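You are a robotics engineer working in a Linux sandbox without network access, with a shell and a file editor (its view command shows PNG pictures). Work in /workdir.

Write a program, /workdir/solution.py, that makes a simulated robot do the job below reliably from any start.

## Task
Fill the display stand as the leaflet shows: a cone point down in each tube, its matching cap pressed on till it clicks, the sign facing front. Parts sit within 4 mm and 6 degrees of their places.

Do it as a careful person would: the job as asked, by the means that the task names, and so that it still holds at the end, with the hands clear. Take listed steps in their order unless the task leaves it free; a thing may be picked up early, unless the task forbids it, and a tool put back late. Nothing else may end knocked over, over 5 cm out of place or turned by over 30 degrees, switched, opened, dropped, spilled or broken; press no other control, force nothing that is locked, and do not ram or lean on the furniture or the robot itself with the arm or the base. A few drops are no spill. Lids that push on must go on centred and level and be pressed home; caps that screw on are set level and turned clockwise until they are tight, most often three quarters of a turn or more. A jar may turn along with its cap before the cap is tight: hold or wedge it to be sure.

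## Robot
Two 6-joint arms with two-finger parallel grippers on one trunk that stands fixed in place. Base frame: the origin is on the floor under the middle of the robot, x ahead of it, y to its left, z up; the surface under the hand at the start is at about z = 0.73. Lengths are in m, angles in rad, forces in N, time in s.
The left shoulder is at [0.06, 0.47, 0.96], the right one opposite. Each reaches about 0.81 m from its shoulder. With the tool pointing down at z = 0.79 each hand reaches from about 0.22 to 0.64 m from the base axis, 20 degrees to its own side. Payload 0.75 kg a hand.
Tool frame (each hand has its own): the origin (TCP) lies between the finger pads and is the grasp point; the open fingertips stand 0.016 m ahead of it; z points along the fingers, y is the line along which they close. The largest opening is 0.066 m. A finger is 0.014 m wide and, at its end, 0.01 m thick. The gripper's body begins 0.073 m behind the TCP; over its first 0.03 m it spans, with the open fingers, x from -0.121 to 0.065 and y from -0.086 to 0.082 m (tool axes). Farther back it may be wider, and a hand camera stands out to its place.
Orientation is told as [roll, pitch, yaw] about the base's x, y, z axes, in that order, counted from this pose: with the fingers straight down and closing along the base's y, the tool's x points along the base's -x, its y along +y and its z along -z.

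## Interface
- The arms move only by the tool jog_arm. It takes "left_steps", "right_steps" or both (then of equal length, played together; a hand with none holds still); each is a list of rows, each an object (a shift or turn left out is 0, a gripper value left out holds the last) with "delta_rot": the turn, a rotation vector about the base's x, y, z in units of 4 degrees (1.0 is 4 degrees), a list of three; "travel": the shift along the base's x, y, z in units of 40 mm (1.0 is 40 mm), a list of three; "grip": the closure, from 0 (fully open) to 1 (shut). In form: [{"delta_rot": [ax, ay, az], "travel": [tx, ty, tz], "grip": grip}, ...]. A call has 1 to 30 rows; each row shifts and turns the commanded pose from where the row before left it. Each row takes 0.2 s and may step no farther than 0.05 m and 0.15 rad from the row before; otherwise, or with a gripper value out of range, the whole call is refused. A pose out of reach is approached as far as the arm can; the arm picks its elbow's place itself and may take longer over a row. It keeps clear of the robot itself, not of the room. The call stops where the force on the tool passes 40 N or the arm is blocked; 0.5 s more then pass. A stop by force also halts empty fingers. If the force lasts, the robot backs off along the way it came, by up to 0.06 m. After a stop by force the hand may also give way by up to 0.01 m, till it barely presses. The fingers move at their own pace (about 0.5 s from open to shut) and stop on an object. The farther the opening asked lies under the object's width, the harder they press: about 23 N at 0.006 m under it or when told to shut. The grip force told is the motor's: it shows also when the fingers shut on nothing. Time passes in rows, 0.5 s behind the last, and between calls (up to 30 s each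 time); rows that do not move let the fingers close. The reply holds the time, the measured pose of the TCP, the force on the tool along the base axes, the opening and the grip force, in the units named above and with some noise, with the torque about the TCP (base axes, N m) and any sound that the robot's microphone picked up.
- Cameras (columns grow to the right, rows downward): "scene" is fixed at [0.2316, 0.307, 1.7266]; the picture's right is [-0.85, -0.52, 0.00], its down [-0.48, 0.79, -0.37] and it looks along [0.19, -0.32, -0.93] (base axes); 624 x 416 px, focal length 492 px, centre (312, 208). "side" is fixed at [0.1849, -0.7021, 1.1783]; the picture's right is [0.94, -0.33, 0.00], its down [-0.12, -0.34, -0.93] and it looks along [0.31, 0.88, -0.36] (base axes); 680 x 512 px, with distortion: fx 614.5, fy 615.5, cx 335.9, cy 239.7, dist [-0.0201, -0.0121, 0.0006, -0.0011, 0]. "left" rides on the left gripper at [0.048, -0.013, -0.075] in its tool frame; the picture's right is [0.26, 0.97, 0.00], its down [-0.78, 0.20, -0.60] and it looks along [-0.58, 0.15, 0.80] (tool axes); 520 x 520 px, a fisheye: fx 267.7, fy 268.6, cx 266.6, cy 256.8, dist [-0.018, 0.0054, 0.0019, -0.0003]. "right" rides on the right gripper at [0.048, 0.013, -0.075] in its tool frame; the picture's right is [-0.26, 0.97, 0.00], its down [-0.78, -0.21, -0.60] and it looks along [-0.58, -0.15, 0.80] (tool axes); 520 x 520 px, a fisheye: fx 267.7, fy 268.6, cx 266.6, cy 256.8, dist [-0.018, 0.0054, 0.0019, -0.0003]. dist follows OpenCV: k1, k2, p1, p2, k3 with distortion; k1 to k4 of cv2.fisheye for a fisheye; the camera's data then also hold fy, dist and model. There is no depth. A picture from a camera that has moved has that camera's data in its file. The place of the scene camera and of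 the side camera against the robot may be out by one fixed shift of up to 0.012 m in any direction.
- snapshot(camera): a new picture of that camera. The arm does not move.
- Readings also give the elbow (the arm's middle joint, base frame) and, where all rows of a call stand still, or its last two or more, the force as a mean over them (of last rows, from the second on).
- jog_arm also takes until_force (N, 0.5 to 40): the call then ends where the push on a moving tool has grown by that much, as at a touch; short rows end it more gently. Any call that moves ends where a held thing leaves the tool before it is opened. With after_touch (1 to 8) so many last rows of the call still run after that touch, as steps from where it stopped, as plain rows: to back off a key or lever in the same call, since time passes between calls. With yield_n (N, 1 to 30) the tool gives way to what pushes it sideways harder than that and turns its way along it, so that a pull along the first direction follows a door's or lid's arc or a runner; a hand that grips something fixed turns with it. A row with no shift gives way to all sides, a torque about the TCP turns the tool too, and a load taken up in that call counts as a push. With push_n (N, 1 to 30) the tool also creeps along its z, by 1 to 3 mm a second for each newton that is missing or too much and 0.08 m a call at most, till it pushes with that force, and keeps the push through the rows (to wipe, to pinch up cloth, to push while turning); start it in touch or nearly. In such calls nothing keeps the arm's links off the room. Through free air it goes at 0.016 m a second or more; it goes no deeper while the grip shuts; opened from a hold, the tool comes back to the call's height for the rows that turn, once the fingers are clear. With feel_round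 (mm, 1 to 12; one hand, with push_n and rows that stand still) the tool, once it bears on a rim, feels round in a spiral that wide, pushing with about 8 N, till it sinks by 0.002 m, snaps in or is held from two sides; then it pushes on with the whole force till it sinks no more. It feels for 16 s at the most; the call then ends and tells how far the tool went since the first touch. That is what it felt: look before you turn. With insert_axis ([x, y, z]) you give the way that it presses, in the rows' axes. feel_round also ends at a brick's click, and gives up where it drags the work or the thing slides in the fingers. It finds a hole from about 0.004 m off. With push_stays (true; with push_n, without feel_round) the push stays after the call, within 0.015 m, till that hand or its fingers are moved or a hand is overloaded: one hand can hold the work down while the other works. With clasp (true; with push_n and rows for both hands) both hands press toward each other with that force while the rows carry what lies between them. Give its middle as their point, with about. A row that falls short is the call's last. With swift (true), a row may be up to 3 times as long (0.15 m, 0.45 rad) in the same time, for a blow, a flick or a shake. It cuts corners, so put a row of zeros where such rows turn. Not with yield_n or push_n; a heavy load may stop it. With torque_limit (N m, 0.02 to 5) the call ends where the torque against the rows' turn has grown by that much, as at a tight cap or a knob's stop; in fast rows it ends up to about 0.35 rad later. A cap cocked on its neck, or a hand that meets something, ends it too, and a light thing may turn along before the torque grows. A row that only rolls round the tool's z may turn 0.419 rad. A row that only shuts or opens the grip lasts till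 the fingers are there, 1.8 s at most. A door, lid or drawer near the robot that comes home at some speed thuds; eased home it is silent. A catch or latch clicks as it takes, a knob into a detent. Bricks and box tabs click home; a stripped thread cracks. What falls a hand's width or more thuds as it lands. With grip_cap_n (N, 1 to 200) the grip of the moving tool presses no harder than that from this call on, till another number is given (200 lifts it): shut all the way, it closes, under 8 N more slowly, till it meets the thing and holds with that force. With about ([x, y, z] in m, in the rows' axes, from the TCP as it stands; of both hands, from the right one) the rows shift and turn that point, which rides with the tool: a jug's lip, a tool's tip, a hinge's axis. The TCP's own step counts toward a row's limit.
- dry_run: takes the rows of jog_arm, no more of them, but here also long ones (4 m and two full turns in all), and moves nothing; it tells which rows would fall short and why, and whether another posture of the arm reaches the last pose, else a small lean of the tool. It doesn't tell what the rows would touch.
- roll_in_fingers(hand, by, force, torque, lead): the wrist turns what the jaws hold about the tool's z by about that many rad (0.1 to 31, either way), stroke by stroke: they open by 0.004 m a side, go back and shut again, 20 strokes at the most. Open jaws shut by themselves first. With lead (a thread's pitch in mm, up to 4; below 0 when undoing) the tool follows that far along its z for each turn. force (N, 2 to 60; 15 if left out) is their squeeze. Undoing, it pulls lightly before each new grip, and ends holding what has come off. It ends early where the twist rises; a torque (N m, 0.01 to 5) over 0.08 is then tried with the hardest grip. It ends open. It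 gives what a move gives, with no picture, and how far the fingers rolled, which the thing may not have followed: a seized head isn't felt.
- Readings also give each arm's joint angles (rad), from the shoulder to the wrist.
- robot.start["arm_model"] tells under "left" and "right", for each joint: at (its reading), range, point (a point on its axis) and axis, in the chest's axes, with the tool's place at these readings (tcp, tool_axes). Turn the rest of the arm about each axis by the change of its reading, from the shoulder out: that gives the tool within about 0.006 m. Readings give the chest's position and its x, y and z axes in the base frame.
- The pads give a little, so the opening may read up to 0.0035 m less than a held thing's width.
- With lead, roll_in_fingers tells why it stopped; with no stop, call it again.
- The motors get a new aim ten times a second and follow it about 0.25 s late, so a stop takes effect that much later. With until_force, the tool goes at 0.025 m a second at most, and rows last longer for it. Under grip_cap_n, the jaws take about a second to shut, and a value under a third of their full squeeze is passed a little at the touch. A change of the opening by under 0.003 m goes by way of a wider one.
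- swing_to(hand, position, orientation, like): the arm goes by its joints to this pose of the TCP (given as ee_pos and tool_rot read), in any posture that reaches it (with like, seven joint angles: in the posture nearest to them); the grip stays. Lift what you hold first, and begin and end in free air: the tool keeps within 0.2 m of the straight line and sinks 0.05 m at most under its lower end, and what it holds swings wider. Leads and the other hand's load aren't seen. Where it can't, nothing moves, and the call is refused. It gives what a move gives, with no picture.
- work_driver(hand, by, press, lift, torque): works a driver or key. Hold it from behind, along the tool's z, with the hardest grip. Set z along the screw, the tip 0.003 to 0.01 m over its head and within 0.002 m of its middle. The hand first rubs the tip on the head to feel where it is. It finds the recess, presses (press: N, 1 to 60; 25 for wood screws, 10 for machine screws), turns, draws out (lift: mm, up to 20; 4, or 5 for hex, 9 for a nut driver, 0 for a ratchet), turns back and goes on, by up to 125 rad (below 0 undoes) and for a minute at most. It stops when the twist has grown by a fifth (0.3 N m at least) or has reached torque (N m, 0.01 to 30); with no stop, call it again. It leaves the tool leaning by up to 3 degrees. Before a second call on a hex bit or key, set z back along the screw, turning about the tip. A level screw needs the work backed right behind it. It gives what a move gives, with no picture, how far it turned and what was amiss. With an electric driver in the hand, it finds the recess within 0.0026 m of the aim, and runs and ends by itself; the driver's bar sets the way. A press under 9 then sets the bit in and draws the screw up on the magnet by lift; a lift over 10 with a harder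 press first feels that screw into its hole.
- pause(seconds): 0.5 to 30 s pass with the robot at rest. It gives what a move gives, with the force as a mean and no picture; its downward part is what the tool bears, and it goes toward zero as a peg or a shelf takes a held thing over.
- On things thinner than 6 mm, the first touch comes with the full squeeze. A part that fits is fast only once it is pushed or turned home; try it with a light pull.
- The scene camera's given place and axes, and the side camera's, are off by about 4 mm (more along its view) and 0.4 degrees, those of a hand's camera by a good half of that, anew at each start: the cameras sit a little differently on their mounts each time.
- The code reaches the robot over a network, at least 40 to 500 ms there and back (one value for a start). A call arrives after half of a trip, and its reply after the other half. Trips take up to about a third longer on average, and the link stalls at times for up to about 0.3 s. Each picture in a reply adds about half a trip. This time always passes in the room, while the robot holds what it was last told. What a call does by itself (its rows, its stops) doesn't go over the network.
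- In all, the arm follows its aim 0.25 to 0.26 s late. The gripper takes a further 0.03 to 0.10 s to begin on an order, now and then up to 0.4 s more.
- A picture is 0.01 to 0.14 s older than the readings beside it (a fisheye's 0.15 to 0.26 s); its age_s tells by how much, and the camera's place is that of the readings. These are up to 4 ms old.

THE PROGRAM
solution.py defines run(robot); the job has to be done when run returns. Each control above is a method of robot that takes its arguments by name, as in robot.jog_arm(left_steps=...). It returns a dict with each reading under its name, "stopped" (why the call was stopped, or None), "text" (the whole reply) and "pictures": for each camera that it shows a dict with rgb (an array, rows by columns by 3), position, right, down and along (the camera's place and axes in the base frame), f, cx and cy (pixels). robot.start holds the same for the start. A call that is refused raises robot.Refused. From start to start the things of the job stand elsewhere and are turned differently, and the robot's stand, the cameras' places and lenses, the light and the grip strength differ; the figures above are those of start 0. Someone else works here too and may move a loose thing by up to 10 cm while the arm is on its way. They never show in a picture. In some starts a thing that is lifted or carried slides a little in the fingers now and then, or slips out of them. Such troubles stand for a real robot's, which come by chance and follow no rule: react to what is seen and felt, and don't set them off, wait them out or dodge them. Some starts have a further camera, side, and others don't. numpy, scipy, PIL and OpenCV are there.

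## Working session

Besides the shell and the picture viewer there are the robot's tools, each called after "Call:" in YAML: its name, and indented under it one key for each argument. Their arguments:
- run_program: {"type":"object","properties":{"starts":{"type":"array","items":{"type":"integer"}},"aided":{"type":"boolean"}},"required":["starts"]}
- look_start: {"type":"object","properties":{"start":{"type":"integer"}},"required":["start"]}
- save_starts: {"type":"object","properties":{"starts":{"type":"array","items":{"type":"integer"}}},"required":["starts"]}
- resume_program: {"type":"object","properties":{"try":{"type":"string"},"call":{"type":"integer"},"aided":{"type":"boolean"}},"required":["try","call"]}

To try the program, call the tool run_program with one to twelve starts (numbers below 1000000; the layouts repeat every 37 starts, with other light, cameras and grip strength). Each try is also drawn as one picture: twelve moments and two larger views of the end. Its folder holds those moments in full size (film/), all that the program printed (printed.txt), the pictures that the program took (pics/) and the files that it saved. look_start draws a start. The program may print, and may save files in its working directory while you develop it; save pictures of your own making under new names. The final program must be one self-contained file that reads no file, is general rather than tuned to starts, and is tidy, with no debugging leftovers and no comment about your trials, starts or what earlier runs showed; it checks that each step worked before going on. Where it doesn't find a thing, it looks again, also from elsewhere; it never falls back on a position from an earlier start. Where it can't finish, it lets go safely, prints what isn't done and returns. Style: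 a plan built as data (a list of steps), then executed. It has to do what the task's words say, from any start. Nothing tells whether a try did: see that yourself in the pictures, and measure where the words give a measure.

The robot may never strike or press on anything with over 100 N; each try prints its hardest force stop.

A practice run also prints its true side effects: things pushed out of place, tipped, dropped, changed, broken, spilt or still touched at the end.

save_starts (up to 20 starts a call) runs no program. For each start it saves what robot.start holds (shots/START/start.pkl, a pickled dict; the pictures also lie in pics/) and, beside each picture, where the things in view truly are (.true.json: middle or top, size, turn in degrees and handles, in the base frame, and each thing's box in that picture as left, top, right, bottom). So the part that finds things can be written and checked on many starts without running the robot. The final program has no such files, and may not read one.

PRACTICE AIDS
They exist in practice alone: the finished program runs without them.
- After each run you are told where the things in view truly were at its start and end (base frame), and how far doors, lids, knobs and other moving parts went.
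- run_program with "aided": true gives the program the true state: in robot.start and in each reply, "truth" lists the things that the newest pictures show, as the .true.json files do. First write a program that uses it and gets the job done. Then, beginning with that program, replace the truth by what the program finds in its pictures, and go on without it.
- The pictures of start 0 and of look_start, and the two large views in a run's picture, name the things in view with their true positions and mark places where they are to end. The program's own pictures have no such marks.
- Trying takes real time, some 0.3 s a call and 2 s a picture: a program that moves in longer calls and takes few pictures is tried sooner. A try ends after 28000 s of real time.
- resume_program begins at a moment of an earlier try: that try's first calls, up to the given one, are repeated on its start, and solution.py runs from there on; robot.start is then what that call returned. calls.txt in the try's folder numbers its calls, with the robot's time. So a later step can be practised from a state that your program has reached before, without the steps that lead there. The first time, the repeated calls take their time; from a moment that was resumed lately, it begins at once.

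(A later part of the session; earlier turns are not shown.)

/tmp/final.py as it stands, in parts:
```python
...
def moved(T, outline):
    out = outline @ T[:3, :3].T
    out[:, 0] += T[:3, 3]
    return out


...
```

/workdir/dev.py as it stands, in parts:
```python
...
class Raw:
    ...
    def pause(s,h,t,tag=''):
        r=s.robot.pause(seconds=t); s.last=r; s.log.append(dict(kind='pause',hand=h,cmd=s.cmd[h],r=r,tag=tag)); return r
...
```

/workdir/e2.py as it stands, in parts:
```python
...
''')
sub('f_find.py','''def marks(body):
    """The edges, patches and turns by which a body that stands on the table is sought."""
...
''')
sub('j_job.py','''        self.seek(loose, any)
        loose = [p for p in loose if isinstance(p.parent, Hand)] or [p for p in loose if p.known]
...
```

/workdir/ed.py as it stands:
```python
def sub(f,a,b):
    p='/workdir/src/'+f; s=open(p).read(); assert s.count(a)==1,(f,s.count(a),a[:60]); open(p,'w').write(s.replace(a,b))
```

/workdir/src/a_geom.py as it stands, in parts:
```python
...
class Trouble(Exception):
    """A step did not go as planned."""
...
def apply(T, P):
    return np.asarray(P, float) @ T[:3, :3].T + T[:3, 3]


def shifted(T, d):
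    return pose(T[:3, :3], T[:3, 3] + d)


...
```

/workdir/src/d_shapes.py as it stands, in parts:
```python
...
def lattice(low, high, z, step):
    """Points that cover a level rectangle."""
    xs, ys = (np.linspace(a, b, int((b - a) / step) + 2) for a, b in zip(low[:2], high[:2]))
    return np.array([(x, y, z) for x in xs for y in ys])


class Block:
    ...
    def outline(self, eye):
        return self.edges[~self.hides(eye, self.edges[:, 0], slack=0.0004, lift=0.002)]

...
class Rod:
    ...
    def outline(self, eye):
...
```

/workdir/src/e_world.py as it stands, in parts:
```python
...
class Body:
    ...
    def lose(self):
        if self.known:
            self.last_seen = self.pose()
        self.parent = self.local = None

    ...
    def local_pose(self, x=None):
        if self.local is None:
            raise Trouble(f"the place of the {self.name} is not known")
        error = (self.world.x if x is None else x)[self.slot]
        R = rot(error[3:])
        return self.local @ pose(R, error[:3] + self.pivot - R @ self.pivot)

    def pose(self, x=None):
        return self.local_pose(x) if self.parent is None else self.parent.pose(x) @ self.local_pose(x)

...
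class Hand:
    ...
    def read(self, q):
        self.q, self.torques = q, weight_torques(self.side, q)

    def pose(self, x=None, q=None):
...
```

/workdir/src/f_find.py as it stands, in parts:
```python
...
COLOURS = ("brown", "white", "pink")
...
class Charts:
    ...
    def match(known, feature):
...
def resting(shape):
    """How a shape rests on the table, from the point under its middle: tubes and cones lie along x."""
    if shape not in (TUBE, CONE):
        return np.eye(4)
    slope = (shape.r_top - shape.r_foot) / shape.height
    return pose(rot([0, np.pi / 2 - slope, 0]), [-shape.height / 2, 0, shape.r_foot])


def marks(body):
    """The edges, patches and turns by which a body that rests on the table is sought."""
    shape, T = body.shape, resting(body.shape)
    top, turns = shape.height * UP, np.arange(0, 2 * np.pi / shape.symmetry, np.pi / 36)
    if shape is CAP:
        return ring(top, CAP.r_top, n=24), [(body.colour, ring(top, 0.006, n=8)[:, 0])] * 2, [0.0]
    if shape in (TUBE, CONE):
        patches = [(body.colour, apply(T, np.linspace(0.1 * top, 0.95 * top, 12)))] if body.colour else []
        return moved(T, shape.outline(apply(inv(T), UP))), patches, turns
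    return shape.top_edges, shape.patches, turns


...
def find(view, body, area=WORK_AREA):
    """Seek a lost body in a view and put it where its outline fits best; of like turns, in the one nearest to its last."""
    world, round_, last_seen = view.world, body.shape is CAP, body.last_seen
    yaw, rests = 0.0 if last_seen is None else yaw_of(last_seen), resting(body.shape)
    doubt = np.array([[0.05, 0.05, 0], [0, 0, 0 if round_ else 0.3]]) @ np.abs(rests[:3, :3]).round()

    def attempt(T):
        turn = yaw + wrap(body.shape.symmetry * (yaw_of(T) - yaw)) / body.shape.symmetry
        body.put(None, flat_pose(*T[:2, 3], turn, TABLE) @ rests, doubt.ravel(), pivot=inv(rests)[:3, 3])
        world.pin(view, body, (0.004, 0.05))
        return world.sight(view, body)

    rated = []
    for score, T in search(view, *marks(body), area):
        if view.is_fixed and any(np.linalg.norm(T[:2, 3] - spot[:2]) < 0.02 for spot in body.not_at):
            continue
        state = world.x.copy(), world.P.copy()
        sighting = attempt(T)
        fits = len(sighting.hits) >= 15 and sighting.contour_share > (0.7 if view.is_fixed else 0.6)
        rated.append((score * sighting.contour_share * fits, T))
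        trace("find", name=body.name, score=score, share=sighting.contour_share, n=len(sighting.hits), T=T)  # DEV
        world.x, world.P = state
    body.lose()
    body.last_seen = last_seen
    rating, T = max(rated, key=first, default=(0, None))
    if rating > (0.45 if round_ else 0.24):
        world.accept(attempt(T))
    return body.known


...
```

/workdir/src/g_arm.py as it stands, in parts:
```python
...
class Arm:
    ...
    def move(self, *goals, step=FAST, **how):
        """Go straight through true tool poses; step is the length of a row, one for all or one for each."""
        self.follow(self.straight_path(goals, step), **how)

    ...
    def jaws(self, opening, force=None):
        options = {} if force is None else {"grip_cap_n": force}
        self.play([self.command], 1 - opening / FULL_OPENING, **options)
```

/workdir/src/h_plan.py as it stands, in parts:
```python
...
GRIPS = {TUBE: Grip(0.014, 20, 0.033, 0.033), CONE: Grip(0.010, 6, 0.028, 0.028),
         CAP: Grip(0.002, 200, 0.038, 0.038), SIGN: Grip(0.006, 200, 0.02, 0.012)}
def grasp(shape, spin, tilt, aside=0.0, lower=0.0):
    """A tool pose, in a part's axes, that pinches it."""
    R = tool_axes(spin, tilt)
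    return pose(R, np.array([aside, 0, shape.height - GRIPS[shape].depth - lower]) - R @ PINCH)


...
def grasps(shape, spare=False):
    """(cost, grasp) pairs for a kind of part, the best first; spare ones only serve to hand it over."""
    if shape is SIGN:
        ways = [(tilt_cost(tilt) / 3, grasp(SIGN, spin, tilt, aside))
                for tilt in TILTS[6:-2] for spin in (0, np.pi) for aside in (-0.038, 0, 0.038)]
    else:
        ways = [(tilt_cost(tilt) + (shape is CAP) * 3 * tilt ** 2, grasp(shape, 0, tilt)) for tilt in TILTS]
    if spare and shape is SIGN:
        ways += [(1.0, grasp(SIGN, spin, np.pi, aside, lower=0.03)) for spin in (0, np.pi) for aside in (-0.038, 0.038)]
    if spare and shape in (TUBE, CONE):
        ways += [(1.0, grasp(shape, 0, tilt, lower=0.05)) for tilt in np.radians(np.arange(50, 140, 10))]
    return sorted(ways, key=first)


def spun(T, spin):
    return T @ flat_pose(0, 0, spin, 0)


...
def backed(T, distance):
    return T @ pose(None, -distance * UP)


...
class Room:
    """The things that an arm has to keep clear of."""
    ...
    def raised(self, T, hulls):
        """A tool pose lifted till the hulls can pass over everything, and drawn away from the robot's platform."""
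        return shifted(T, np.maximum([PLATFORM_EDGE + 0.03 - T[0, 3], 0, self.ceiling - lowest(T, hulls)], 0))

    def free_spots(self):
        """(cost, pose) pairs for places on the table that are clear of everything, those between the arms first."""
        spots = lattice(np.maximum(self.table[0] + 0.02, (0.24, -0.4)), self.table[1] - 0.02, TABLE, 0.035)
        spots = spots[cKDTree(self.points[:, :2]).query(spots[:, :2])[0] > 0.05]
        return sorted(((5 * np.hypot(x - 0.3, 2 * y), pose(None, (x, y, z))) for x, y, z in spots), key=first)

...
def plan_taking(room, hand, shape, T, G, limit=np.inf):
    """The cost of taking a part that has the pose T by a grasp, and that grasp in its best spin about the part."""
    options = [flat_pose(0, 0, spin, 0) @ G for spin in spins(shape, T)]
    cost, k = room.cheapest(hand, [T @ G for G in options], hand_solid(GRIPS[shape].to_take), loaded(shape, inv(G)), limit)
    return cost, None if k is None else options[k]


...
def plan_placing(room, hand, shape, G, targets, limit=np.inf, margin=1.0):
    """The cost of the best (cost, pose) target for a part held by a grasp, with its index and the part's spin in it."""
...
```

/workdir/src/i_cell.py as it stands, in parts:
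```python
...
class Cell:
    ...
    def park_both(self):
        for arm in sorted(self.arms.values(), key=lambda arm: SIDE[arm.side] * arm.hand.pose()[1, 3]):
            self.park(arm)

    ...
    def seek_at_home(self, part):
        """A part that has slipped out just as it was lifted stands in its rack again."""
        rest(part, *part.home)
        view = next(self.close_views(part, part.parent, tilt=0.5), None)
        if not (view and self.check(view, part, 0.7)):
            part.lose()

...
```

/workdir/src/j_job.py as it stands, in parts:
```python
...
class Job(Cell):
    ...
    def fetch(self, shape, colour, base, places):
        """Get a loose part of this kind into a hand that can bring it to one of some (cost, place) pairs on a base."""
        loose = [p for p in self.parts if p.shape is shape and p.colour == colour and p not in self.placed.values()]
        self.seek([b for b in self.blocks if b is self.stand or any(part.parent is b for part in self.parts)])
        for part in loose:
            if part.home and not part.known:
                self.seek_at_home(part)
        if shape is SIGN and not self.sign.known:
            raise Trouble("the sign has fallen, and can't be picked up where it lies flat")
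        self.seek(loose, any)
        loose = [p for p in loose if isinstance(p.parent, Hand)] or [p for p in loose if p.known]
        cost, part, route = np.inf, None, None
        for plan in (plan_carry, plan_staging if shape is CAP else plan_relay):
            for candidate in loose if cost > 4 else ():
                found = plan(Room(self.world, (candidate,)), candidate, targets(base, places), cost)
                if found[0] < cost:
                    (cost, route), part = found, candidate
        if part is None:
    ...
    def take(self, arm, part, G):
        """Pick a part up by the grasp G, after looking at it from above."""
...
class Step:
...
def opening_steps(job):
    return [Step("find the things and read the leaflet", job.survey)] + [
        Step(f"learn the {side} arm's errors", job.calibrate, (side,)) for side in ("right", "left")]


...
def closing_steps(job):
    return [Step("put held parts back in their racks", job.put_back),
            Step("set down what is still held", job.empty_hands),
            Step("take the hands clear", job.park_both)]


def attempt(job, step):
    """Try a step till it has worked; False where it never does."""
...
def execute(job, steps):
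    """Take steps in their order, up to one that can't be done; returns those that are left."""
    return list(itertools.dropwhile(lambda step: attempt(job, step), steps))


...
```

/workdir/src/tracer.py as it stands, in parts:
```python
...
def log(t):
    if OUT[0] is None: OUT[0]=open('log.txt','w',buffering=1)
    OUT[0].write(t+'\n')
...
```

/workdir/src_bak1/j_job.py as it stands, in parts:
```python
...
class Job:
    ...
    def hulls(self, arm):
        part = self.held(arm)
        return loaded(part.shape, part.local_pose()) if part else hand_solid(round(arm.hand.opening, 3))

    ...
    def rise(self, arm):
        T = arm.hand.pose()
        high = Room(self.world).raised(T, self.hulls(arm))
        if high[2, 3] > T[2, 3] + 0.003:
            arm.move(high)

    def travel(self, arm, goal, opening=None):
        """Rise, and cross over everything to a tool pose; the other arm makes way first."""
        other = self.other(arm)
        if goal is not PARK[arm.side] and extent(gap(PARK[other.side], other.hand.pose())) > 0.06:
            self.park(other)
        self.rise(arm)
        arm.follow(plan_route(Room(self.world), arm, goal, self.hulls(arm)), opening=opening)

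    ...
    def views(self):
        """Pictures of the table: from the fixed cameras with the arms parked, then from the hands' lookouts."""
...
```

```bash
cd /workdir && cat > droptest.py <<'EOF'
import os; os.environ['OMP_NUM_THREADS']=os.environ['OPENBLAS_NUM_THREADS']='1'
import sys; sys.path.insert(0,'/workdir/src')
import tracer,cv2; cv2.setNumThreads(1)
import j_job
from j_job import *
def run(robot):
    job=Job(robot); execute(job,opening_steps(job)); attempt(job,Step('sort',job.sort_cones))
    print('cwd',os.getcwd())
    def pick(shape,colour=None):
        part=[p for p in job.parts if p.shape is shape and p.known and p.parent is not None and colour in(None,p.colour)][0]
        room=Room(job.world,(part,))
        c,h,G=min(((c+m,h,G) for c,G0 in grasps(shape) for h in room.hands for m,G in [plan_taking(room,h,shape,part.pose(),G0)] if G is not None),key=first)
        job.take(job.arms[h.side],part,G); return part,job.arms[h.side]
    def back(shape):
        pick(shape); print('put back',attempt(job,Step('put back',job.put_back)))
    for shape in (TUBE,CONE,SIGN): attempt(job,Step('back',back,(shape,)))
    def drop(shape,colour=None):
        part,arm=pick(shape,colour); room=Room(job.world)
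        spots=np.array([s[:3,3] for _,s in room.free_spots()])
        free=cKDTree(room.points[:,:2]).query(spots[:,:2])[0]-0.3*np.linalg.norm(spots[:,:2]-[.42,0],axis=1)
        for k in np.argsort(-free):
            _,i,spin=plan_placing(room,arm.hand,shape,inv(part.local_pose()),[(0,pose(None,spots[k]))])
            if i is not None: break
        job.travel(arm,room.raised(spun(pose(None,spots[k]),spin)@inv(part.local_pose()),job.hulls(arm)))
        arm.jaws(.03); arm.jaws(0); print('dropped',part.name,part.colour,'at',spots[k].round(3)); part.lose(); robot.pause(seconds=5)
        return part
    lost=[drop(TUBE),drop(CONE,'white'),drop(CONE,'brown')]
    for p in lost: job.seek_at_home(p); print('home',p.known)
    for view in job.views():
        for p in lost:
            find(view,p); print(p.name,p.colour,(apply(p.pose(),p.shape.height/2*UP).round(3),p.pose()[:3,2].round(2)) if p.known else None); p.lose()
    job.park_both()
EOF
cp droptest.py solution.py
```

```text
(no output)
```

Call:
run_program:
  starts: [100,101,102,103]

```text
start 100: the program ran to its end; ended at 386 s after 127 calls; force stops 0; side effects: none; picture: runs/023_start100/film.png
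truly, at the start (base frame, m): display stand middle [0.444, 0.018, 0.758], turned -119.0 degrees; clear tube middle [0.483, 0.279, 0.795], turned -94.0 degrees; brown cone middle [0.459, -0.127, 0.792], turned -85.0 degrees; clear tube middle [0.48, 0.233, 0.795], turned -94.0 degrees; white cone middle [0.369, -0.135, 0.792], turned -85.0 degrees; clear tube middle [0.476, 0.187, 0.795], turned -94.0 degrees; pink cone middle [0.414, -0.131, 0.792], turned -85.0 degrees; clear tube middle [0.529, 0.275, 0.795], turned -94.0 degrees; brown cone middle [0.462, -0.165, 0.792], turned -85.0 degrees; clear tube middle [0.526, 0.23, 0.795], turned -94.0 degrees; white cone middle [0.373, -0.173, 0.792], turned -85.0 degrees; clear tube middle [0.522, 0.184, 0.795], turned -94.0 degrees; pink cone middle [0.417, -0.169, 0.792], turned -85.0 degrees; sign middle [0.364, -0.358, 0.757], turned -76.0 degrees; brown cap middle [0.25, 0.085, 0.738], turned -77.0 degrees; white cap middle [0.261, 0.252, 0.738], turned -86.0 degrees
truly, at the end (base frame, m): display stand middle [0.444, 0.018, 0.758], turned -119.0 degrees; clear tube middle [0.483, 0.279, 0.795], turned -95.0 degrees; brown cone middle [0.341, -0.032, 0.735], turned -25.0 degrees; clear tube middle [0.479, 0.234, 0.795], turned -95.0 degrees; white cone middle [0.233, 0.01, 0.735], turned 5.0 degrees; clear tube middle [0.475, 0.188, 0.795], turned -95.0 degrees; pink cone middle [0.414, -0.131, 0.792], turned -85.0 degrees; clear tube middle [0.528, 0.275, 0.795], turned -95.0 degrees; brown cone middle [0.462, -0.165, 0.792], turned -85.0 degrees; clear tube middle [0.524, 0.23, 0.795], turned -95.0 degrees; white cone middle [0.372, -0.173, 0.792], turned -85.0 degrees; clear tube middle [0.287, 0.034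, 0.74], turned -22.0 degrees; pink cone middle [0.417, -0.169, 0.792], turned -85.0 degrees; sign middle [0.361, -0.361, 0.757], turned -76.0 degrees; brown cap middle [0.25, 0.085, 0.738], turned -77.0 degrees; white cap middle [0.261, 0.252, 0.738], turned -86.0 degrees
cwd /workdir/runs/023_start100
put back True
put back True
put back True
dropped tube None at [ 0.256 -0.025  0.73 ]
dropped cone white at [ 0.256 -0.025  0.73 ]
dropped cone brown at [ 0.256 -0.059  0.73 ]
home False
home False
home False
tube None (array([0.193, 0.052, 0.739]), array([ 0.02, -1.  ,  0.  ]))
cone white (array([0.234, 0.011, 0.735]), array([0.04, 1.  , 0.03]))
cone brown (array([ 0.341, -0.03 ,  0.735]), array([0.42, 0.91, 0.03]))
tube None None
cone white (array([0.233, 0.006, 0.735]), array([0.04, 1.  , 0.03]))
cone brown (array([0.596, 0.297, 0.735]), array([-0.58, -0.81,  0.03]))
tube None (array([0.752, 0.445, 0.74 ]), array([-0.06,  1.  ,  0.  ]))
cone white (array([0.233, 0.011, 0.735]), array([0.04, 1.  , 0.03]))
cone brown (array([ 0.341, -0.031,  0.735]), array([0.44, 0.9 , 0.03]))
tube None (array([ 0.403, -0.035,  0.739]), array([ 0.88, -0.48,  0.  ]))
cone white (array([0.233, 0.01 , 0.735]), array([0.04, 1.  , 0.03]))
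cone brown (array([ 0.341, -0.03 ,  0.735]), array([0.44, 0.9 , 0.03]))
tube None (array([0.188, 0.359, 0.739]), array([-0.01,  1.  , -0.  ]))
cone white (array([0.233, 0.01 , 0.735]), array([0.03, 1.  , 0.03]))
cone brown (array([0.193, 0.236, 0.735]), array([-0.01, -1.  ,  0.03]))
tube None None
cone white (array([0.231, 0.007, 0.735]), array([-0.11, -0.99,  0.03]))
cone brown (array([ 0.341, -0.033,  0.735]), array([0.44, 0.9 , 0.03]))
tube None (array([0.74 , 0.412, 0.74 ]), array([-0.06,  1.  , -0.  ]))
cone white (array([0.744, 0.5  , 0.735]), array([ 0.05, -1.  ,  0.03]))
cone brown (array([0.738, 0.408, 0.735]), array([-0.09,  1.  ,  0.03]))
tube None (array([ 0.181, -0.171,  0.739]), array([-0.01,  1.  , -0.  ]))
cone white (array([0.235, 0.014, 0.735]), array([0.04, 1.  , 0.03]))
cone brown (array([0.758, 0.502, 0.735]), array([-0.09,  1.  ,  0.03]))
tube None None
cone white None
cone brown None
tube None (array([0.193, 0.081, 0.739]), array([ 0.02, -1.  ,  0.  ]))
cone white (array([0.235, 0.008, 0.735]), array([0.05, 1.  , 0.03]))
cone brown (array([ 0.343, -0.032,  0.735]), array([0.44, 0.9 , 0.03]))

start 101: the program ran to its end; ended at 377 s after 133 calls; force stops 0; side effects: none; picture: runs/023_start101/film.png
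truly, at the start (base frame, m): display stand middle [0.389, 0.126, 0.758], turned -136.0 degrees; clear tube middle [0.541, 0.34, 0.795], turned -82.0 degrees; brown cone middle [0.5, -0.032, 0.792], turned -84.0 degrees; clear tube middle [0.547, 0.294, 0.795], turned -82.0 degrees; white cone middle [0.41, -0.042, 0.792], turned -84.0 degrees; clear tube middle [0.553, 0.249, 0.795], turned -82.0 degrees; pink cone middle [0.455, -0.037, 0.792], turned -84.0 degrees; clear tube middle [0.586, 0.346, 0.795], turned -82.0 degrees; brown cone middle [0.504, -0.07, 0.792], turned -84.0 degrees; clear tube middle [0.593, 0.3, 0.795], turned -82.0 degrees; white cone middle [0.414, -0.08, 0.792], turned -84.0 degrees; clear tube middle [0.599, 0.255, 0.795], turned -82.0 degrees; pink cone middle [0.459, -0.075, 0.792], turned -84.0 degrees; sign middle [0.52, -0.18, 0.757], turned -85.0 degrees; brown cap middle [0.363, 0.273, 0.738], turned -101.0 degrees; white cap middle [0.486, 0.418, 0.738], turned -57.0 degrees
truly, at the end (base frame, m): display stand middle [0.389, 0.126, 0.758], turned -136.0 degrees; clear tube middle [0.329, -0.005, 0.788], turned -95.0 degrees; brown cone middle [0.331, -0.006, 0.789], turned -47.0 degrees; clear tube middle [0.546, 0.294, 0.795], turned -82.0 degrees; white cone middle [0.324, -0.215, 0.784], turned -120.0 degrees; clear tube middle [0.553, 0.249, 0.795], turned -82.0 degrees; pink cone middle [0.455, -0.037, 0.792], turned -84.0 degrees; clear tube middle [0.585, 0.347, 0.795], turned -82.0 degrees; brown cone middle [0.504, -0.07, 0.792], turned -84.0 degrees; clear tube middle [0.592, 0.301, 0.795], turned -82.0 degrees; white cone middle [0.414, -0.08, 0.792], turned -84.0 degrees; clear tube middle [0.598, 0.256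, 0.795], turned -82.0 degrees; pink cone middle [0.459, -0.075, 0.792], turned -84.0 degrees; sign middle [0.519, -0.179, 0.757], turned -85.0 degrees; brown cap middle [0.363, 0.273, 0.738], turned -101.0 degrees; white cap middle [0.486, 0.418, 0.738], turned -57.0 degrees
cwd /workdir/runs/023_start101
put back True
put back True
put back True
dropped tube None at [ 0.329 -0.005  0.73 ]
dropped cone white at [ 0.329 -0.214  0.73 ]
dropped cone brown at [ 0.329 -0.005  0.73 ]
home False
home False
home False
tube None None
cone white (array([0.794, 0.545, 0.735]), array([-0.02,  1.  ,  0.03]))
cone brown (array([0.2  , 0.36 , 0.735]), array([1.  , 0.  , 0.03]))
tube None (array([ 0.447, -0.096,  0.74 ]), array([ 0.99,  0.12, -0.  ]))
cone white None
cone brown None
tube None None
cone white (array([0.855, 0.522, 0.735]), array([0.79, 0.61, 0.03]))
cone brown (array([0.792, 0.505, 0.735]), array([-0.07,  1.  ,  0.03]))
tube None (array([0.246, 0.061, 0.739]), array([ 0.01, -1.  ,  0.  ]))
cone white None
cone brown (array([ 0.867, -0.476,  0.735]), array([ 1.  , -0.01,  0.03]))
tube None (array([0.161, 0.039, 0.74 ]), array([ 0., -1., -0.]))
cone white None
cone brown (array([0.247, 0.22 , 0.735]), array([-0.03,  1.  ,  0.03]))
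tube None (array([0.241, 0.087, 0.74 ]), array([ 0.01, -1.  , -0.  ]))
cone white (array([ 0.436, -0.008,  0.735]), array([-1.  , -0.06,  0.03]))
cone brown (array([ 0.466, -0.48 ,  0.735]), array([1.  , 0.08, 0.03]))
tube None (array([0.784, 0.532, 0.739]), array([-0.05,  1.  ,  0.  ]))
cone white (array([0.808, 0.539, 0.735]), array([-0.08,  1.  ,  0.03]))
cone brown (array([0.793, 0.548, 0.735]), array([-0.09,  1.  ,  0.03]))
tube None (array([ 0.165, -0.282,  0.74 ]), array([-0.02,  1.  ,  0.  ]))
cone white (array([0.802, 0.492, 0.735]), array([-0.65, -0.76,  0.03]))
cone brown (array([ 0.314, -0.477,  0.735]), array([-1.  ,  0.01,  0.03]))
tube None None
cone white (array([0.427, 0.069, 0.735]), array([-0.69, -0.72,  0.03]))
cone brown (array([ 0.866, -0.476,  0.735]), array([1.  , 0.01, 0.03]))
tube None (array([0.883, 0.552, 0.74 ]), array([ 0.7 ,  0.72, -0.  ]))
cone white (array([0.324, 0.08 , 0.735]), array([ 0.66, -0.75,  0.03]))
cone brown (array([0.82 , 0.556, 0.735]), array([-0.03,  1.  ,  0.03]))

start 102: the program ran to its end; ended at 364 s after 130 calls; force stops 0; side effects: display brown on the floor; picture: runs/023_start102/film.png
truly, at the start (base frame, m): display stand middle [0.439, 0.037, 0.758], turned -123.0 degrees; clear tube middle [0.579, 0.201, 0.795], turned -92.0 degrees; brown cone middle [0.552, -0.128, 0.792], turned -89.0 degrees; clear tube middle [0.577, 0.155, 0.795], turned -92.0 degrees; white cone middle [0.462, -0.129, 0.792], turned -89.0 degrees; clear tube middle [0.575, 0.109, 0.795], turned -92.0 degrees; pink cone middle [0.507, -0.128, 0.792], turned -89.0 degrees; clear tube middle [0.625, 0.199, 0.795], turned -92.0 degrees; brown cone middle [0.552, -0.166, 0.792], turned -89.0 degrees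; clear tube middle [0.623, 0.153, 0.795], turned -92.0 degrees; white cone middle [0.463, -0.167, 0.792], turned -89.0 degrees; clear tube middle [0.621, 0.107, 0.795], turned -92.0 degrees; pink cone middle [0.508, -0.166, 0.792], turned -89.0 degrees; sign middle [0.388, -0.204, 0.757], turned -90.0 degrees; brown cap middle [0.349, 0.218, 0.738], turned -123.0 degrees; white cap middle [0.32, 0.268, 0.738], turned -79.0 degrees
truly, at the end (base frame, m): display stand middle [0.439, 0.037, 0.758], turned -123.0 degrees; clear tube middle [0.34, -0.148, 0.74], turned -171.0 degrees; brown cone middle [0.329, -0.013, 0.005], turned 103.0 degrees; clear tube middle [0.575, 0.155, 0.795], turned -91.0 degrees; white cone middle [0.291, -0.014, 0.735], turned 5.0 degrees; clear tube middle [0.574, 0.109, 0.795], turned -91.0 degrees; pink cone middle [0.507, -0.128, 0.792], turned -89.0 degrees; clear tube middle [0.622, 0.2, 0.795], turned -91.0 degrees; brown cone middle [0.552, -0.166, 0.792], turned -89.0 degrees; clear tube middle [0.621, 0.154, 0.795], turned -91.0 degrees; white cone middle [0.463, -0.167, 0.792], turned -89.0 degrees; clear tube middle [0.62, 0.108, 0.795], turned -91.0 degrees; pink cone middle [0.508, -0.166, 0.792], turned -89.0 degrees; sign middle [0.389, -0.204, 0.757], turned -90.0 degrees; brown cap middle [0.349, 0.218, 0.738], turned -123.0 degrees; white cap middle [0.32, 0.268, 0.738], turned -79.0 degrees
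cwd /workdir/runs/023_start102
put back True
put back True
put back True
dropped tube None at [ 0.328 -0.072  0.73 ]
dropped cone white at [ 0.328 -0.072  0.73 ]
dropped cone brown at [ 0.328 -0.072  0.73 ]
home False
home False
home False
tube None None
cone white (array([ 0.292, -0.014,  0.735]), array([-0.08,  1.  ,  0.03]))
cone brown None
tube None None
cone white (array([ 0.301, -0.013,  0.735]), array([-0.07,  1.  ,  0.03]))
cone brown None
tube None (array([0.811, 0.491, 0.74 ]), array([-0.06,  1.  ,  0.  ]))
cone white (array([ 0.291, -0.012,  0.735]), array([-0.07,  1.  ,  0.03]))
cone brown (array([0.793, 0.448, 0.735]), array([-0.08,  1.  ,  0.03]))
tube None (array([0.245, 0.036, 0.739]), array([ 0., -1.,  0.]))
cone white (array([ 0.291, -0.014,  0.735]), array([-0.08,  1.  ,  0.03]))
cone brown (array([0.248, 0.053, 0.735]), array([-0.  , -1.  ,  0.03]))
tube None (array([0.159, 0.084, 0.74 ]), array([-0., -1., -0.]))
cone white None
cone brown (array([0.245, 0.233, 0.735]), array([-0.01,  1.  ,  0.03]))
tube None None
cone white (array([ 0.291, -0.013,  0.735]), array([-0.08,  1.  ,  0.03]))
cone brown None
tube None (array([0.475, 0.097, 0.74 ]), array([ 0.84, -0.55,  0.  ]))
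cone white (array([0.803, 0.536, 0.735]), array([-0.07,  1.  ,  0.03]))
cone brown (array([0.791, 0.489, 0.735]), array([-0.07,  1.  ,  0.03]))
tube None (array([ 0.372, -0.202,  0.74 ]), array([ 0.01, -1.  , -0.  ]))
cone white (array([ 0.342, -0.153,  0.735]), array([-0.14,  0.99,  0.03]))
cone brown (array([0.81 , 0.502, 0.735]), array([-0.08,  1.  ,  0.03]))
tube None (array([ 0.474, -0.007,  0.74 ]), array([0.56, 0.83, 0.  ]))
cone white None
cone brown None
tube None None
cone white (array([ 0.291, -0.015,  0.735]), array([-0.08,  1.  ,  0.03]))
cone brown (array([0.81 , 0.491, 0.735]), array([-0.04,  1.  ,  0.03]))

start 103: the program ran to its end; ended at 395 s after 129 calls; force stops 0; side effects: display white on the floor; picture: runs/023_start103/film.png
truly, at the start (base frame, m): display stand middle [0.495, 0.02, 0.758], turned -95.0 degrees; clear tube middle [0.494, 0.292, 0.795], turned -81.0 degrees; brown cone middle [0.616, -0.143, 0.792], turned -75.0 degrees; clear tube middle [0.501, 0.247, 0.795], turned -81.0 degrees; white cone middle [0.529, -0.166, 0.792], turned -75.0 degrees; clear tube middle [0.508, 0.202, 0.795], turned -81.0 degrees; pink cone middle [0.572, -0.155, 0.792], turned -75.0 degrees; clear tube middle [0.539, 0.3, 0.795], turned -81.0 degrees; brown cone middle [0.625, -0.18, 0.792], turned -75.0 degrees; clear tube middle [0.546, 0.254, 0.795], turned -81.0 degrees; white cone middle [0.538, -0.203, 0.792], turned -75.0 degrees; clear tube middle [0.553, 0.209, 0.795], turned -81.0 degrees; pink cone middle [0.582, -0.192, 0.792], turned -75.0 degrees; sign middle [0.348, -0.256, 0.757], turned -125.0 degrees; brown cap middle [0.317, 0.139, 0.738], turned -114.0 degrees; white cap middle [0.423,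 0.301, 0.738], turned -81.0 degrees
truly, at the end (base frame, m): display stand middle [0.495, 0.02, 0.758], turned -95.0 degrees; clear tube middle [0.306, -0.1, 0.74], turned 17.0 degrees; brown cone middle [0.335, -0.044, 0.735], turned 42.0 degrees; clear tube middle [0.5, 0.247, 0.795], turned -80.0 degrees; white cone middle [0.317, 0.009, 0.005], turned 130.0 degrees; clear tube middle [0.508, 0.202, 0.795], turned -80.0 degrees; pink cone middle [0.572, -0.155, 0.792], turned -75.0 degrees; clear tube middle [0.538, 0.3, 0.795], turned -81.0 degrees; brown cone middle [0.625, -0.18, 0.792], turned -75.0 degrees; clear tube middle [0.545, 0.255, 0.795], turned -81.0 degrees; white cone middle [0.538, -0.203, 0.792], turned -75.0 degrees; clear tube middle [0.553, 0.209, 0.795], turned -80.0 degrees; pink cone middle [0.582, -0.192, 0.792], turned -75.0 degrees; sign middle [0.349, -0.256, 0.757], turned -125.0 degrees; brown cap middle [0.317, 0.139, 0.738], turned -114.0 degrees; white cap middle [0.423, 0.301, 0.738], turned -81.0 degrees
cwd /workdir/runs/023_start103
put back True
put back True
put back True
dropped tube None at [ 0.296 -0.035  0.73 ]
dropped cone white at [ 0.296 -0.035  0.73 ]
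dropped cone brown at [ 0.296 -0.035  0.73 ]
home False
home False
home False
tube None (array([0.798, 0.468, 0.739]), array([-0.05,  1.  ,  0.  ]))
cone white (array([0.798, 0.465, 0.735]), array([-0.09,  1.  ,  0.03]))
cone brown (array([ 0.338, -0.046,  0.735]), array([ 0.59, -0.81,  0.03]))
tube None None
cone white (array([0.236, 0.39 , 0.735]), array([-0.04,  1.  ,  0.03]))
cone brown (array([ 0.337, -0.047,  0.735]), array([ 0.6 , -0.8 ,  0.03]))
tube None (array([0.813, 0.477, 0.74 ]), array([-0.05,  1.  ,  0.  ]))
cone white (array([0.873, 0.517, 0.735]), array([-0.06,  1.  ,  0.03]))
cone brown (array([ 0.337, -0.045,  0.735]), array([ 0.59, -0.81,  0.03]))
tube None None
cone white (array([0.884, 0.498, 0.735]), array([-0.59, -0.81,  0.03]))
cone brown (array([ 0.338, -0.045,  0.735]), array([ 0.59, -0.8 ,  0.03]))
tube None (array([ 0.162, -0.119,  0.74 ]), array([ 0.,  1., -0.]))
cone white None
cone brown (array([0.25 , 0.216, 0.735]), array([-0.02,  1.  ,  0.03]))
tube None None
cone white None
cone brown (array([ 0.337, -0.044,  0.735]), array([ 0.59, -0.81,  0.03]))
tube None (array([0.822, 0.563, 0.74 ]), array([ 0.74,  0.67, -0.  ]))
cone white (array([0.837, 0.559, 0.735]), array([0.77, 0.63, 0.03]))
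cone brown (array([0.791, 0.503, 0.735]), array([ 0.03, -1.  ,  0.03]))
tube None (array([ 0.335, -0.25 ,  0.74 ]), array([-0.58, -0.82, -0.  ]))
cone white (array([0.433, 0.053, 0.735]), array([-0.11, -0.99,  0.03]))
cone brown (array([0.815, 0.447, 0.735]), array([-0.05,  1.  ,  0.03]))
tube None (array([ 0.548, -0.138,  0.74 ]), array([0.96, 0.27, 0.  ]))
cone white None
cone brown None
tube None None
cone white (array([0.899, 0.461, 0.735]), array([0.71, 0.7 , 0.03]))
cone brown (array([ 0.337, -0.045,  0.735]), array([ 0.6 , -0.8 ,  0.03]))
```

```bash
cd /workdir && cat > t79.py <<'EOF'
import re,numpy as np
TR={'100':[(.287,.034),(.233,.01),(.341,-.032)],'101':[(9,9)]*3,'102':[(.34,-.148),(.291,-.014),(9,9)],'103':[(.306,-.1),(9,9),(.335,-.044)]}
out={}
for s,tr in TR.items():
    L=open(f'runs/023_start{s}/log.txt').read().split('\n'); i=max(k for k,l in enumerate(L) if ' room' in l)-12
    for l in L[i:]:
        m=re.match(r'\s+find (tube|cone) ([\d.]+)\*([\d.]+)/(\d+) at \[(.*)\]',l)
        if m:
            p=np.array(m[5].split(),float); ok=any(np.linalg.norm(p-t)<.02 for t in (tr[:1] if m[1]=='tube' else tr[1:]))
            out.setdefault((m[1],ok),[]).append((round(float(m[2])*float(m[3]),2),m[2],m[3],int(m[4]),s,p.tolist()))
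for k,v in out.items():
    v=[x for x in v if x[3]>=15 and .2<x[5][0]<.68 and abs(x[5][1])<.42]
    print(k,len(v)); v=sorted(v)[::-1]
    for x in (v[:12] if not k[1] else v[:4]+v[4:][-10:]): print('  ',x)
EOF
python t79.py; cat show.py; grep -n "look" runs/023_start102/log.txt | tail -10 | tr '\n' ' '
```

```text
('tube', False) 58
   (0.53, '0.74', '0.72', 88, '101', [0.248, 0.067])
   (0.5, '0.70', '0.72', 80, '101', [0.248, 0.015])
   (0.48, '0.68', '0.70', 80, '101', [0.245, -0.005])
   (0.48, '0.57', '0.85', 39, '102', [0.473, 0.102])
   (0.45, '0.55', '0.82', 46, '100', [0.398, -0.035])
   (0.44, '0.61', '0.72', 60, '103', [0.335, -0.248])
   (0.44, '0.55', '0.80', 54, '101', [0.443, -0.103])
   (0.42, '0.63', '0.66', 88, '101', [0.245, -0.093])
   (0.41, '0.63', '0.65', 80, '102', [0.248, 0.13])
   (0.4, '0.72', '0.56', 88, '103', [0.25, 0.03])
   (0.4, '0.71', '0.57', 74, '102', [0.245, 0.017])
   (0.4, '0.61', '0.65', 74, '101', [0.238, 0.087])
('cone', True) 34
   (0.74, '0.74', '1.00', 76, '102', [0.293, -0.015])
   (0.73, '0.74', '0.99', 76, '102', [0.29, -0.015])
   (0.71, '0.73', '0.97', 76, '100', [0.233, 0.01])
   (0.7, '0.74', '0.94', 76, '102', [0.293, -0.015])
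   (0.51, '0.64', '0.79', 76, '100', [0.235, 0.022])
   (0.48, '0.67', '0.72', 72, '100', [0.338, -0.033])
   (0.45, '0.63', '0.72', 76, '102', [0.3, 0.002])
   (0.44, '0.64', '0.68', 76, '100', [0.233, -0.005])
   (0.43, '0.65', '0.66', 62, '100', [0.233, 0.015])
   (0.37, '0.55', '0.67', 70, '100', [0.345, -0.02])
   (0.31, '0.57', '0.55', 71, '100', [0.333, -0.048])
   (0.26, '0.43', '0.61', 69, '100', [0.223, 0.027])
   (0.23, '0.40', '0.57', 76, '103', [0.33, -0.058])
   (0.21, '0.36', '0.57', 76, '103', [0.335, -0.053])
('cone', False) 88
   (0.46, '0.68', '0.67', 76, '102', [0.248, -0.133])
   (0.46, '0.60', '0.76', 76, '103', [0.235, 0.037])
   (0.46, '0.51', '0.91', 76, '100', [0.288, 0.04])
   (0.45, '0.56', '0.81', 76, '100', [0.288, 0.04])
   (0.43, '0.58', '0.75', 76, '101', [0.203, 0.36])
   (0.42, '0.68', '0.62', 76, '101', [0.325, -0.048])
   (0.42, '0.55', '0.77', 66, '100', [0.235, 0.047])
   (0.42, '0.54', '0.77', 76, '102', [0.248, 0.052])
   (0.4, '0.62', '0.64', 76, '102', [0.25, -0.1])
   (0.4, '0.61', '0.66', 76, '103', [0.238, -0.118])
   (0.39, '0.58', '0.68', 68, '100', [0.235, 0.045])
   (0.39, '0.43', '0.91', 76, '102', [0.34, -0.145])
import sys
from exp import *
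import tracer
def show(run,ns,box=(0,0,520,520),scale=1,cols=3,over=None,gam=.8):
    Lg=[e for e in tracer.read(glob.glob(f'runs/{run}')[0]) if e['kind'] in('look','room')]; ims=[]
    for n in ns:
        W,V=tracer.view(Lg[n]); pts=np.zeros((0,2))
        if over:
            C=V.camera()
            for b in W.bodies:
                if b.name in over:
                    T=b.pose(); o=b.shape.outline(apply(inv(T),C[:3,3])); pts=np.r_[pts,V.picture.project(C,apply(T,o[:,0]))]
        im=draw(V.picture,pts=pts,scale=scale,box=box,gam=gam); cv2.putText(im,str(n),(5,20),0,.7,(0,255,255),2); ims.append(im)
    mont(ims,'v/m.png',cols)
if __name__=='__main__':
    a=sys.argv; show(a[1],eval(a[2]),**eval('dict(%s)'%(a[3] if len(a)>3 else '')))
224:  look 25 room 238:  look 26 room 253:  look 27 left 265:  look 28 right 277:  look 29 left 288:  look 30 left 299:  look 31 left 311:  look 32 right 322:  look 33 right 333:  look 34 right 
```

```bash
cd /workdir && python show.py '023*102' "[28,32,34]" "scale=1"; grep -n "look 3[24]" -A4 runs/023_start102/log.txt
```

```text
311:  look 32 right
312-    find tube 0.61*0.36/88 at [ 0.208 -0.18 ]
313-    find tube 0.58*0.64/52 at [ 0.368 -0.205]
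314-    find tube 0.58*0.44/80 at [ 0.238 -0.135]
315-    find cone 0.42*0.69/72 at [ 0.343 -0.15 ]
--
333:  look 34 right
334-    find tube 0.64*0.46/74 at [ 0.24  -0.065]
335-    find tube 0.61*0.44/74 at [ 0.24 -0.04]
336-    find tube 0.58*0.46/74 at [ 0.218 -0.055]
337-    find cone 0.74*0.99/76 at [ 0.29  -0.015]
```

View /workdir/v/m.png

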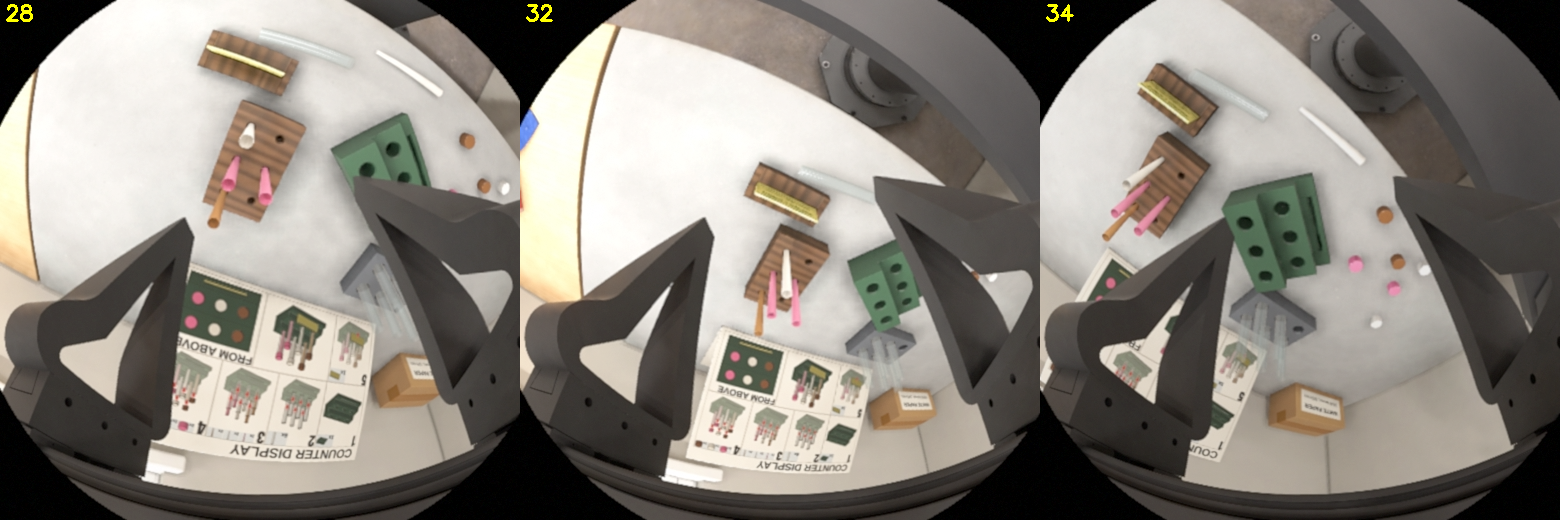

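```bash
cd /workdir && sed -i 's/ and .2<x\[5\]\[0\]<.68 and abs(x\[5\]\[1\])<.42//; s/v\[:4\]+v\[4:\]\[-10:\]/[[x[0] for x in v]]/; s/v\[:12\]/v[:6]/' t79.py && python t79.py
```

```text
('tube', False) 118
   (0.56, '0.66', '0.85', 69, '100', [0.73, 0.407])
   (0.56, '0.62', '0.91', 80, '103', [0.798, 0.467])
   (0.53, '0.74', '0.72', 88, '101', [0.248, 0.067])
   (0.52, '0.65', '0.80', 80, '100', [0.75, 0.442])
   (0.52, '0.62', '0.84', 67, '100', [0.75, 0.405])
   (0.51, '0.62', '0.82', 80, '102', [0.81, 0.487])
('cone', True) 34
   [0.74, 0.73, 0.71, 0.7, 0.7, 0.69, 0.68, 0.67, 0.66, 0.66, 0.65, 0.64, 0.64, 0.64, 0.63, 0.62, 0.62, 0.61, 0.61, 0.58, 0.57, 0.56, 0.55, 0.53, 0.51, 0.48, 0.45, 0.44, 0.43, 0.37, 0.31, 0.26, 0.23, 0.21]
('cone', False) 194
   (0.56, '0.66', '0.85', 74, '100', [0.738, 0.41])
   (0.52, '0.58', '0.89', 56, '102', [0.79, 0.49])
   (0.51, '0.70', '0.73', 76, '101', [0.313, -0.478])
   (0.5, '0.57', '0.88', 76, '103', [0.798, 0.467])
   (0.49, '0.63', '0.77', 76, '101', [0.493, -0.478])
   (0.49, '0.59', '0.83', 76, '102', [0.793, 0.45])
```

```bash
cd /workdir && cat > e3.py <<'EOF'
from ed import sub
sub('f_find.py','''    """How a shape rests on the table, from the point under its middle: tubes and cones lie along x."""
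    if shape not in (TUBE, CONE):
        return np.eye(4)
    slope = (shape.r_top - shape.r_foot) / shape.height
    return pose(rot([0, np.pi / 2 - slope, 0]), [-shape.height / 2, 0, shape.r_foot])
''','''    """How a shape rests on the table, from the point under its middle: a cone lies along x."""
    slope = (CONE.r_top - CONE.r_foot) / CONE.height
    return pose(rot([0, np.pi / 2 - slope, 0]), [-CONE.height / 2, 0, CONE.r_foot]) if shape is CONE else np.eye(4)
''')
sub('f_find.py','''    if shape in (TUBE, CONE):
        patches = [(body.colour, apply(T, np.linspace(0.1 * top, 0.95 * top, 12)))] if body.colour else []
        return moved(T, shape.outline(apply(inv(T), UP))), patches, turns
''','''    if shape is CONE:
        axis = apply(T, np.linspace(0.1 * top, 0.95 * top, 12))
        return moved(T, CONE.outline(apply(inv(T), UP))), [(body.colour, axis)], turns
''')
sub('f_find.py','''    if rating > (0.45 if round_ else 0.24):''','''    if rating > {CAP: 0.45, CONE: 0.58}.get(body.shape, 0.24):''')
sub('j_job.py','''        if shape is SIGN and not self.sign.known:
            raise Trouble("the sign has fallen, and can't be picked up where it lies flat")
''','''        if shape in (TUBE, SIGN) and not any(part.known for part in loose):
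            raise Trouble(f"the {loose[0].name} has fallen and can't be taken up again")
''')
sub('h_plan.py','''        ways += [(1.0, grasp(shape, 0, tilt, lower=0.05)) for tilt in np.radians(np.arange(50, 140, 10))]
''','''        ways += [(1.0, grasp(shape, 0, tilt, lower=0.05)) for tilt in np.radians(np.arange(50, 140, 10))]
    if spare and shape is CONE:
        ways += [(1.5, backed(grasp(CONE, 0, tilt, lower=0.04), 0.005)) for tilt in np.radians([70, 90, 110])]
''')
EOF
python e3.py; cat > droptest.py <<'EOF'
import os; os.environ['OMP_NUM_THREADS']=os.environ['OPENBLAS_NUM_THREADS']='1'
import sys; sys.path.insert(0,'/workdir/src')
import tracer,cv2; cv2.setNumThreads(1)
import j_job
from j_job import *
def run(robot):
    job=Job(robot); execute(job,opening_steps(job)); attempt(job,Step('sort',job.sort_cones))
    colour=COLOURS[int(os.getcwd()[-3:])%3]; seats=[k for k in range(6) if job.colours[k]==colour]
    shut,feel=Job.shut_on,Job.feel; fake=[1]
    def shut_on(self,arm,part,G):
        shut(self,arm,part,G)
        if fake[0]==1: arm.jaws(GRIPS[part.shape].to_take); fake[0]=2
    def feel_(self,part):
        if fake[0]==2: self.arms[part.parent.side].jaws(0); fake[0]=0
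        feel(self,part)
    Job.shut_on,Job.feel=shut_on,feel_
    print(execute(job,[Step('tube',job.install,(TUBE,k)) for k in seats]), sum(p.known for p in job.parts if p.shape is TUBE))
    bring=Job.bring; drop=[1]
    def bring_(self,part,base,places):
        if drop[0]:
            drop[0]=0; arm=self.arms[part.parent.side]; room=Room(job.world)
            spots=lattice((.33,-.35),(.6,.35),TABLE,.02)
            free=np.minimum(cKDTree(room.points[:,:2]).query(spots[:,:2])[0],.1)-0.2*np.linalg.norm(spots[:,:2]-[.45,-.1],axis=1)
            for k in np.argsort(-free):
                _,i,spin=plan_placing(room,arm.hand,CONE,inv(part.local_pose()),[(0,pose(None,spots[k]))])
                if i is not None: break
            T=spun(pose(None,spots[k]),spin)@inv(part.local_pose())
            job.travel(arm,room.raised(T,job.hulls(arm))); arm.move(shifted(T,.02*UP)); arm.jaws(.05); job.rise(arm); arm.jaws(0); print('dropped at',spots[k].round(2))
        return bring(self,part,base,places)
    Job.bring=bring_; fake[0]=1
    print(colour,execute(job,[Step('cone',job.install,(CONE,k)) for k in seats]))
    fake[0]=1
    print(execute(job,[Step('read',job.read_sign),Step('sign',job.install,(SIGN,0))]))
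    execute(job,closing_steps(job))
EOF
cp droptest.py solution.py
```

```text
(no output)
```

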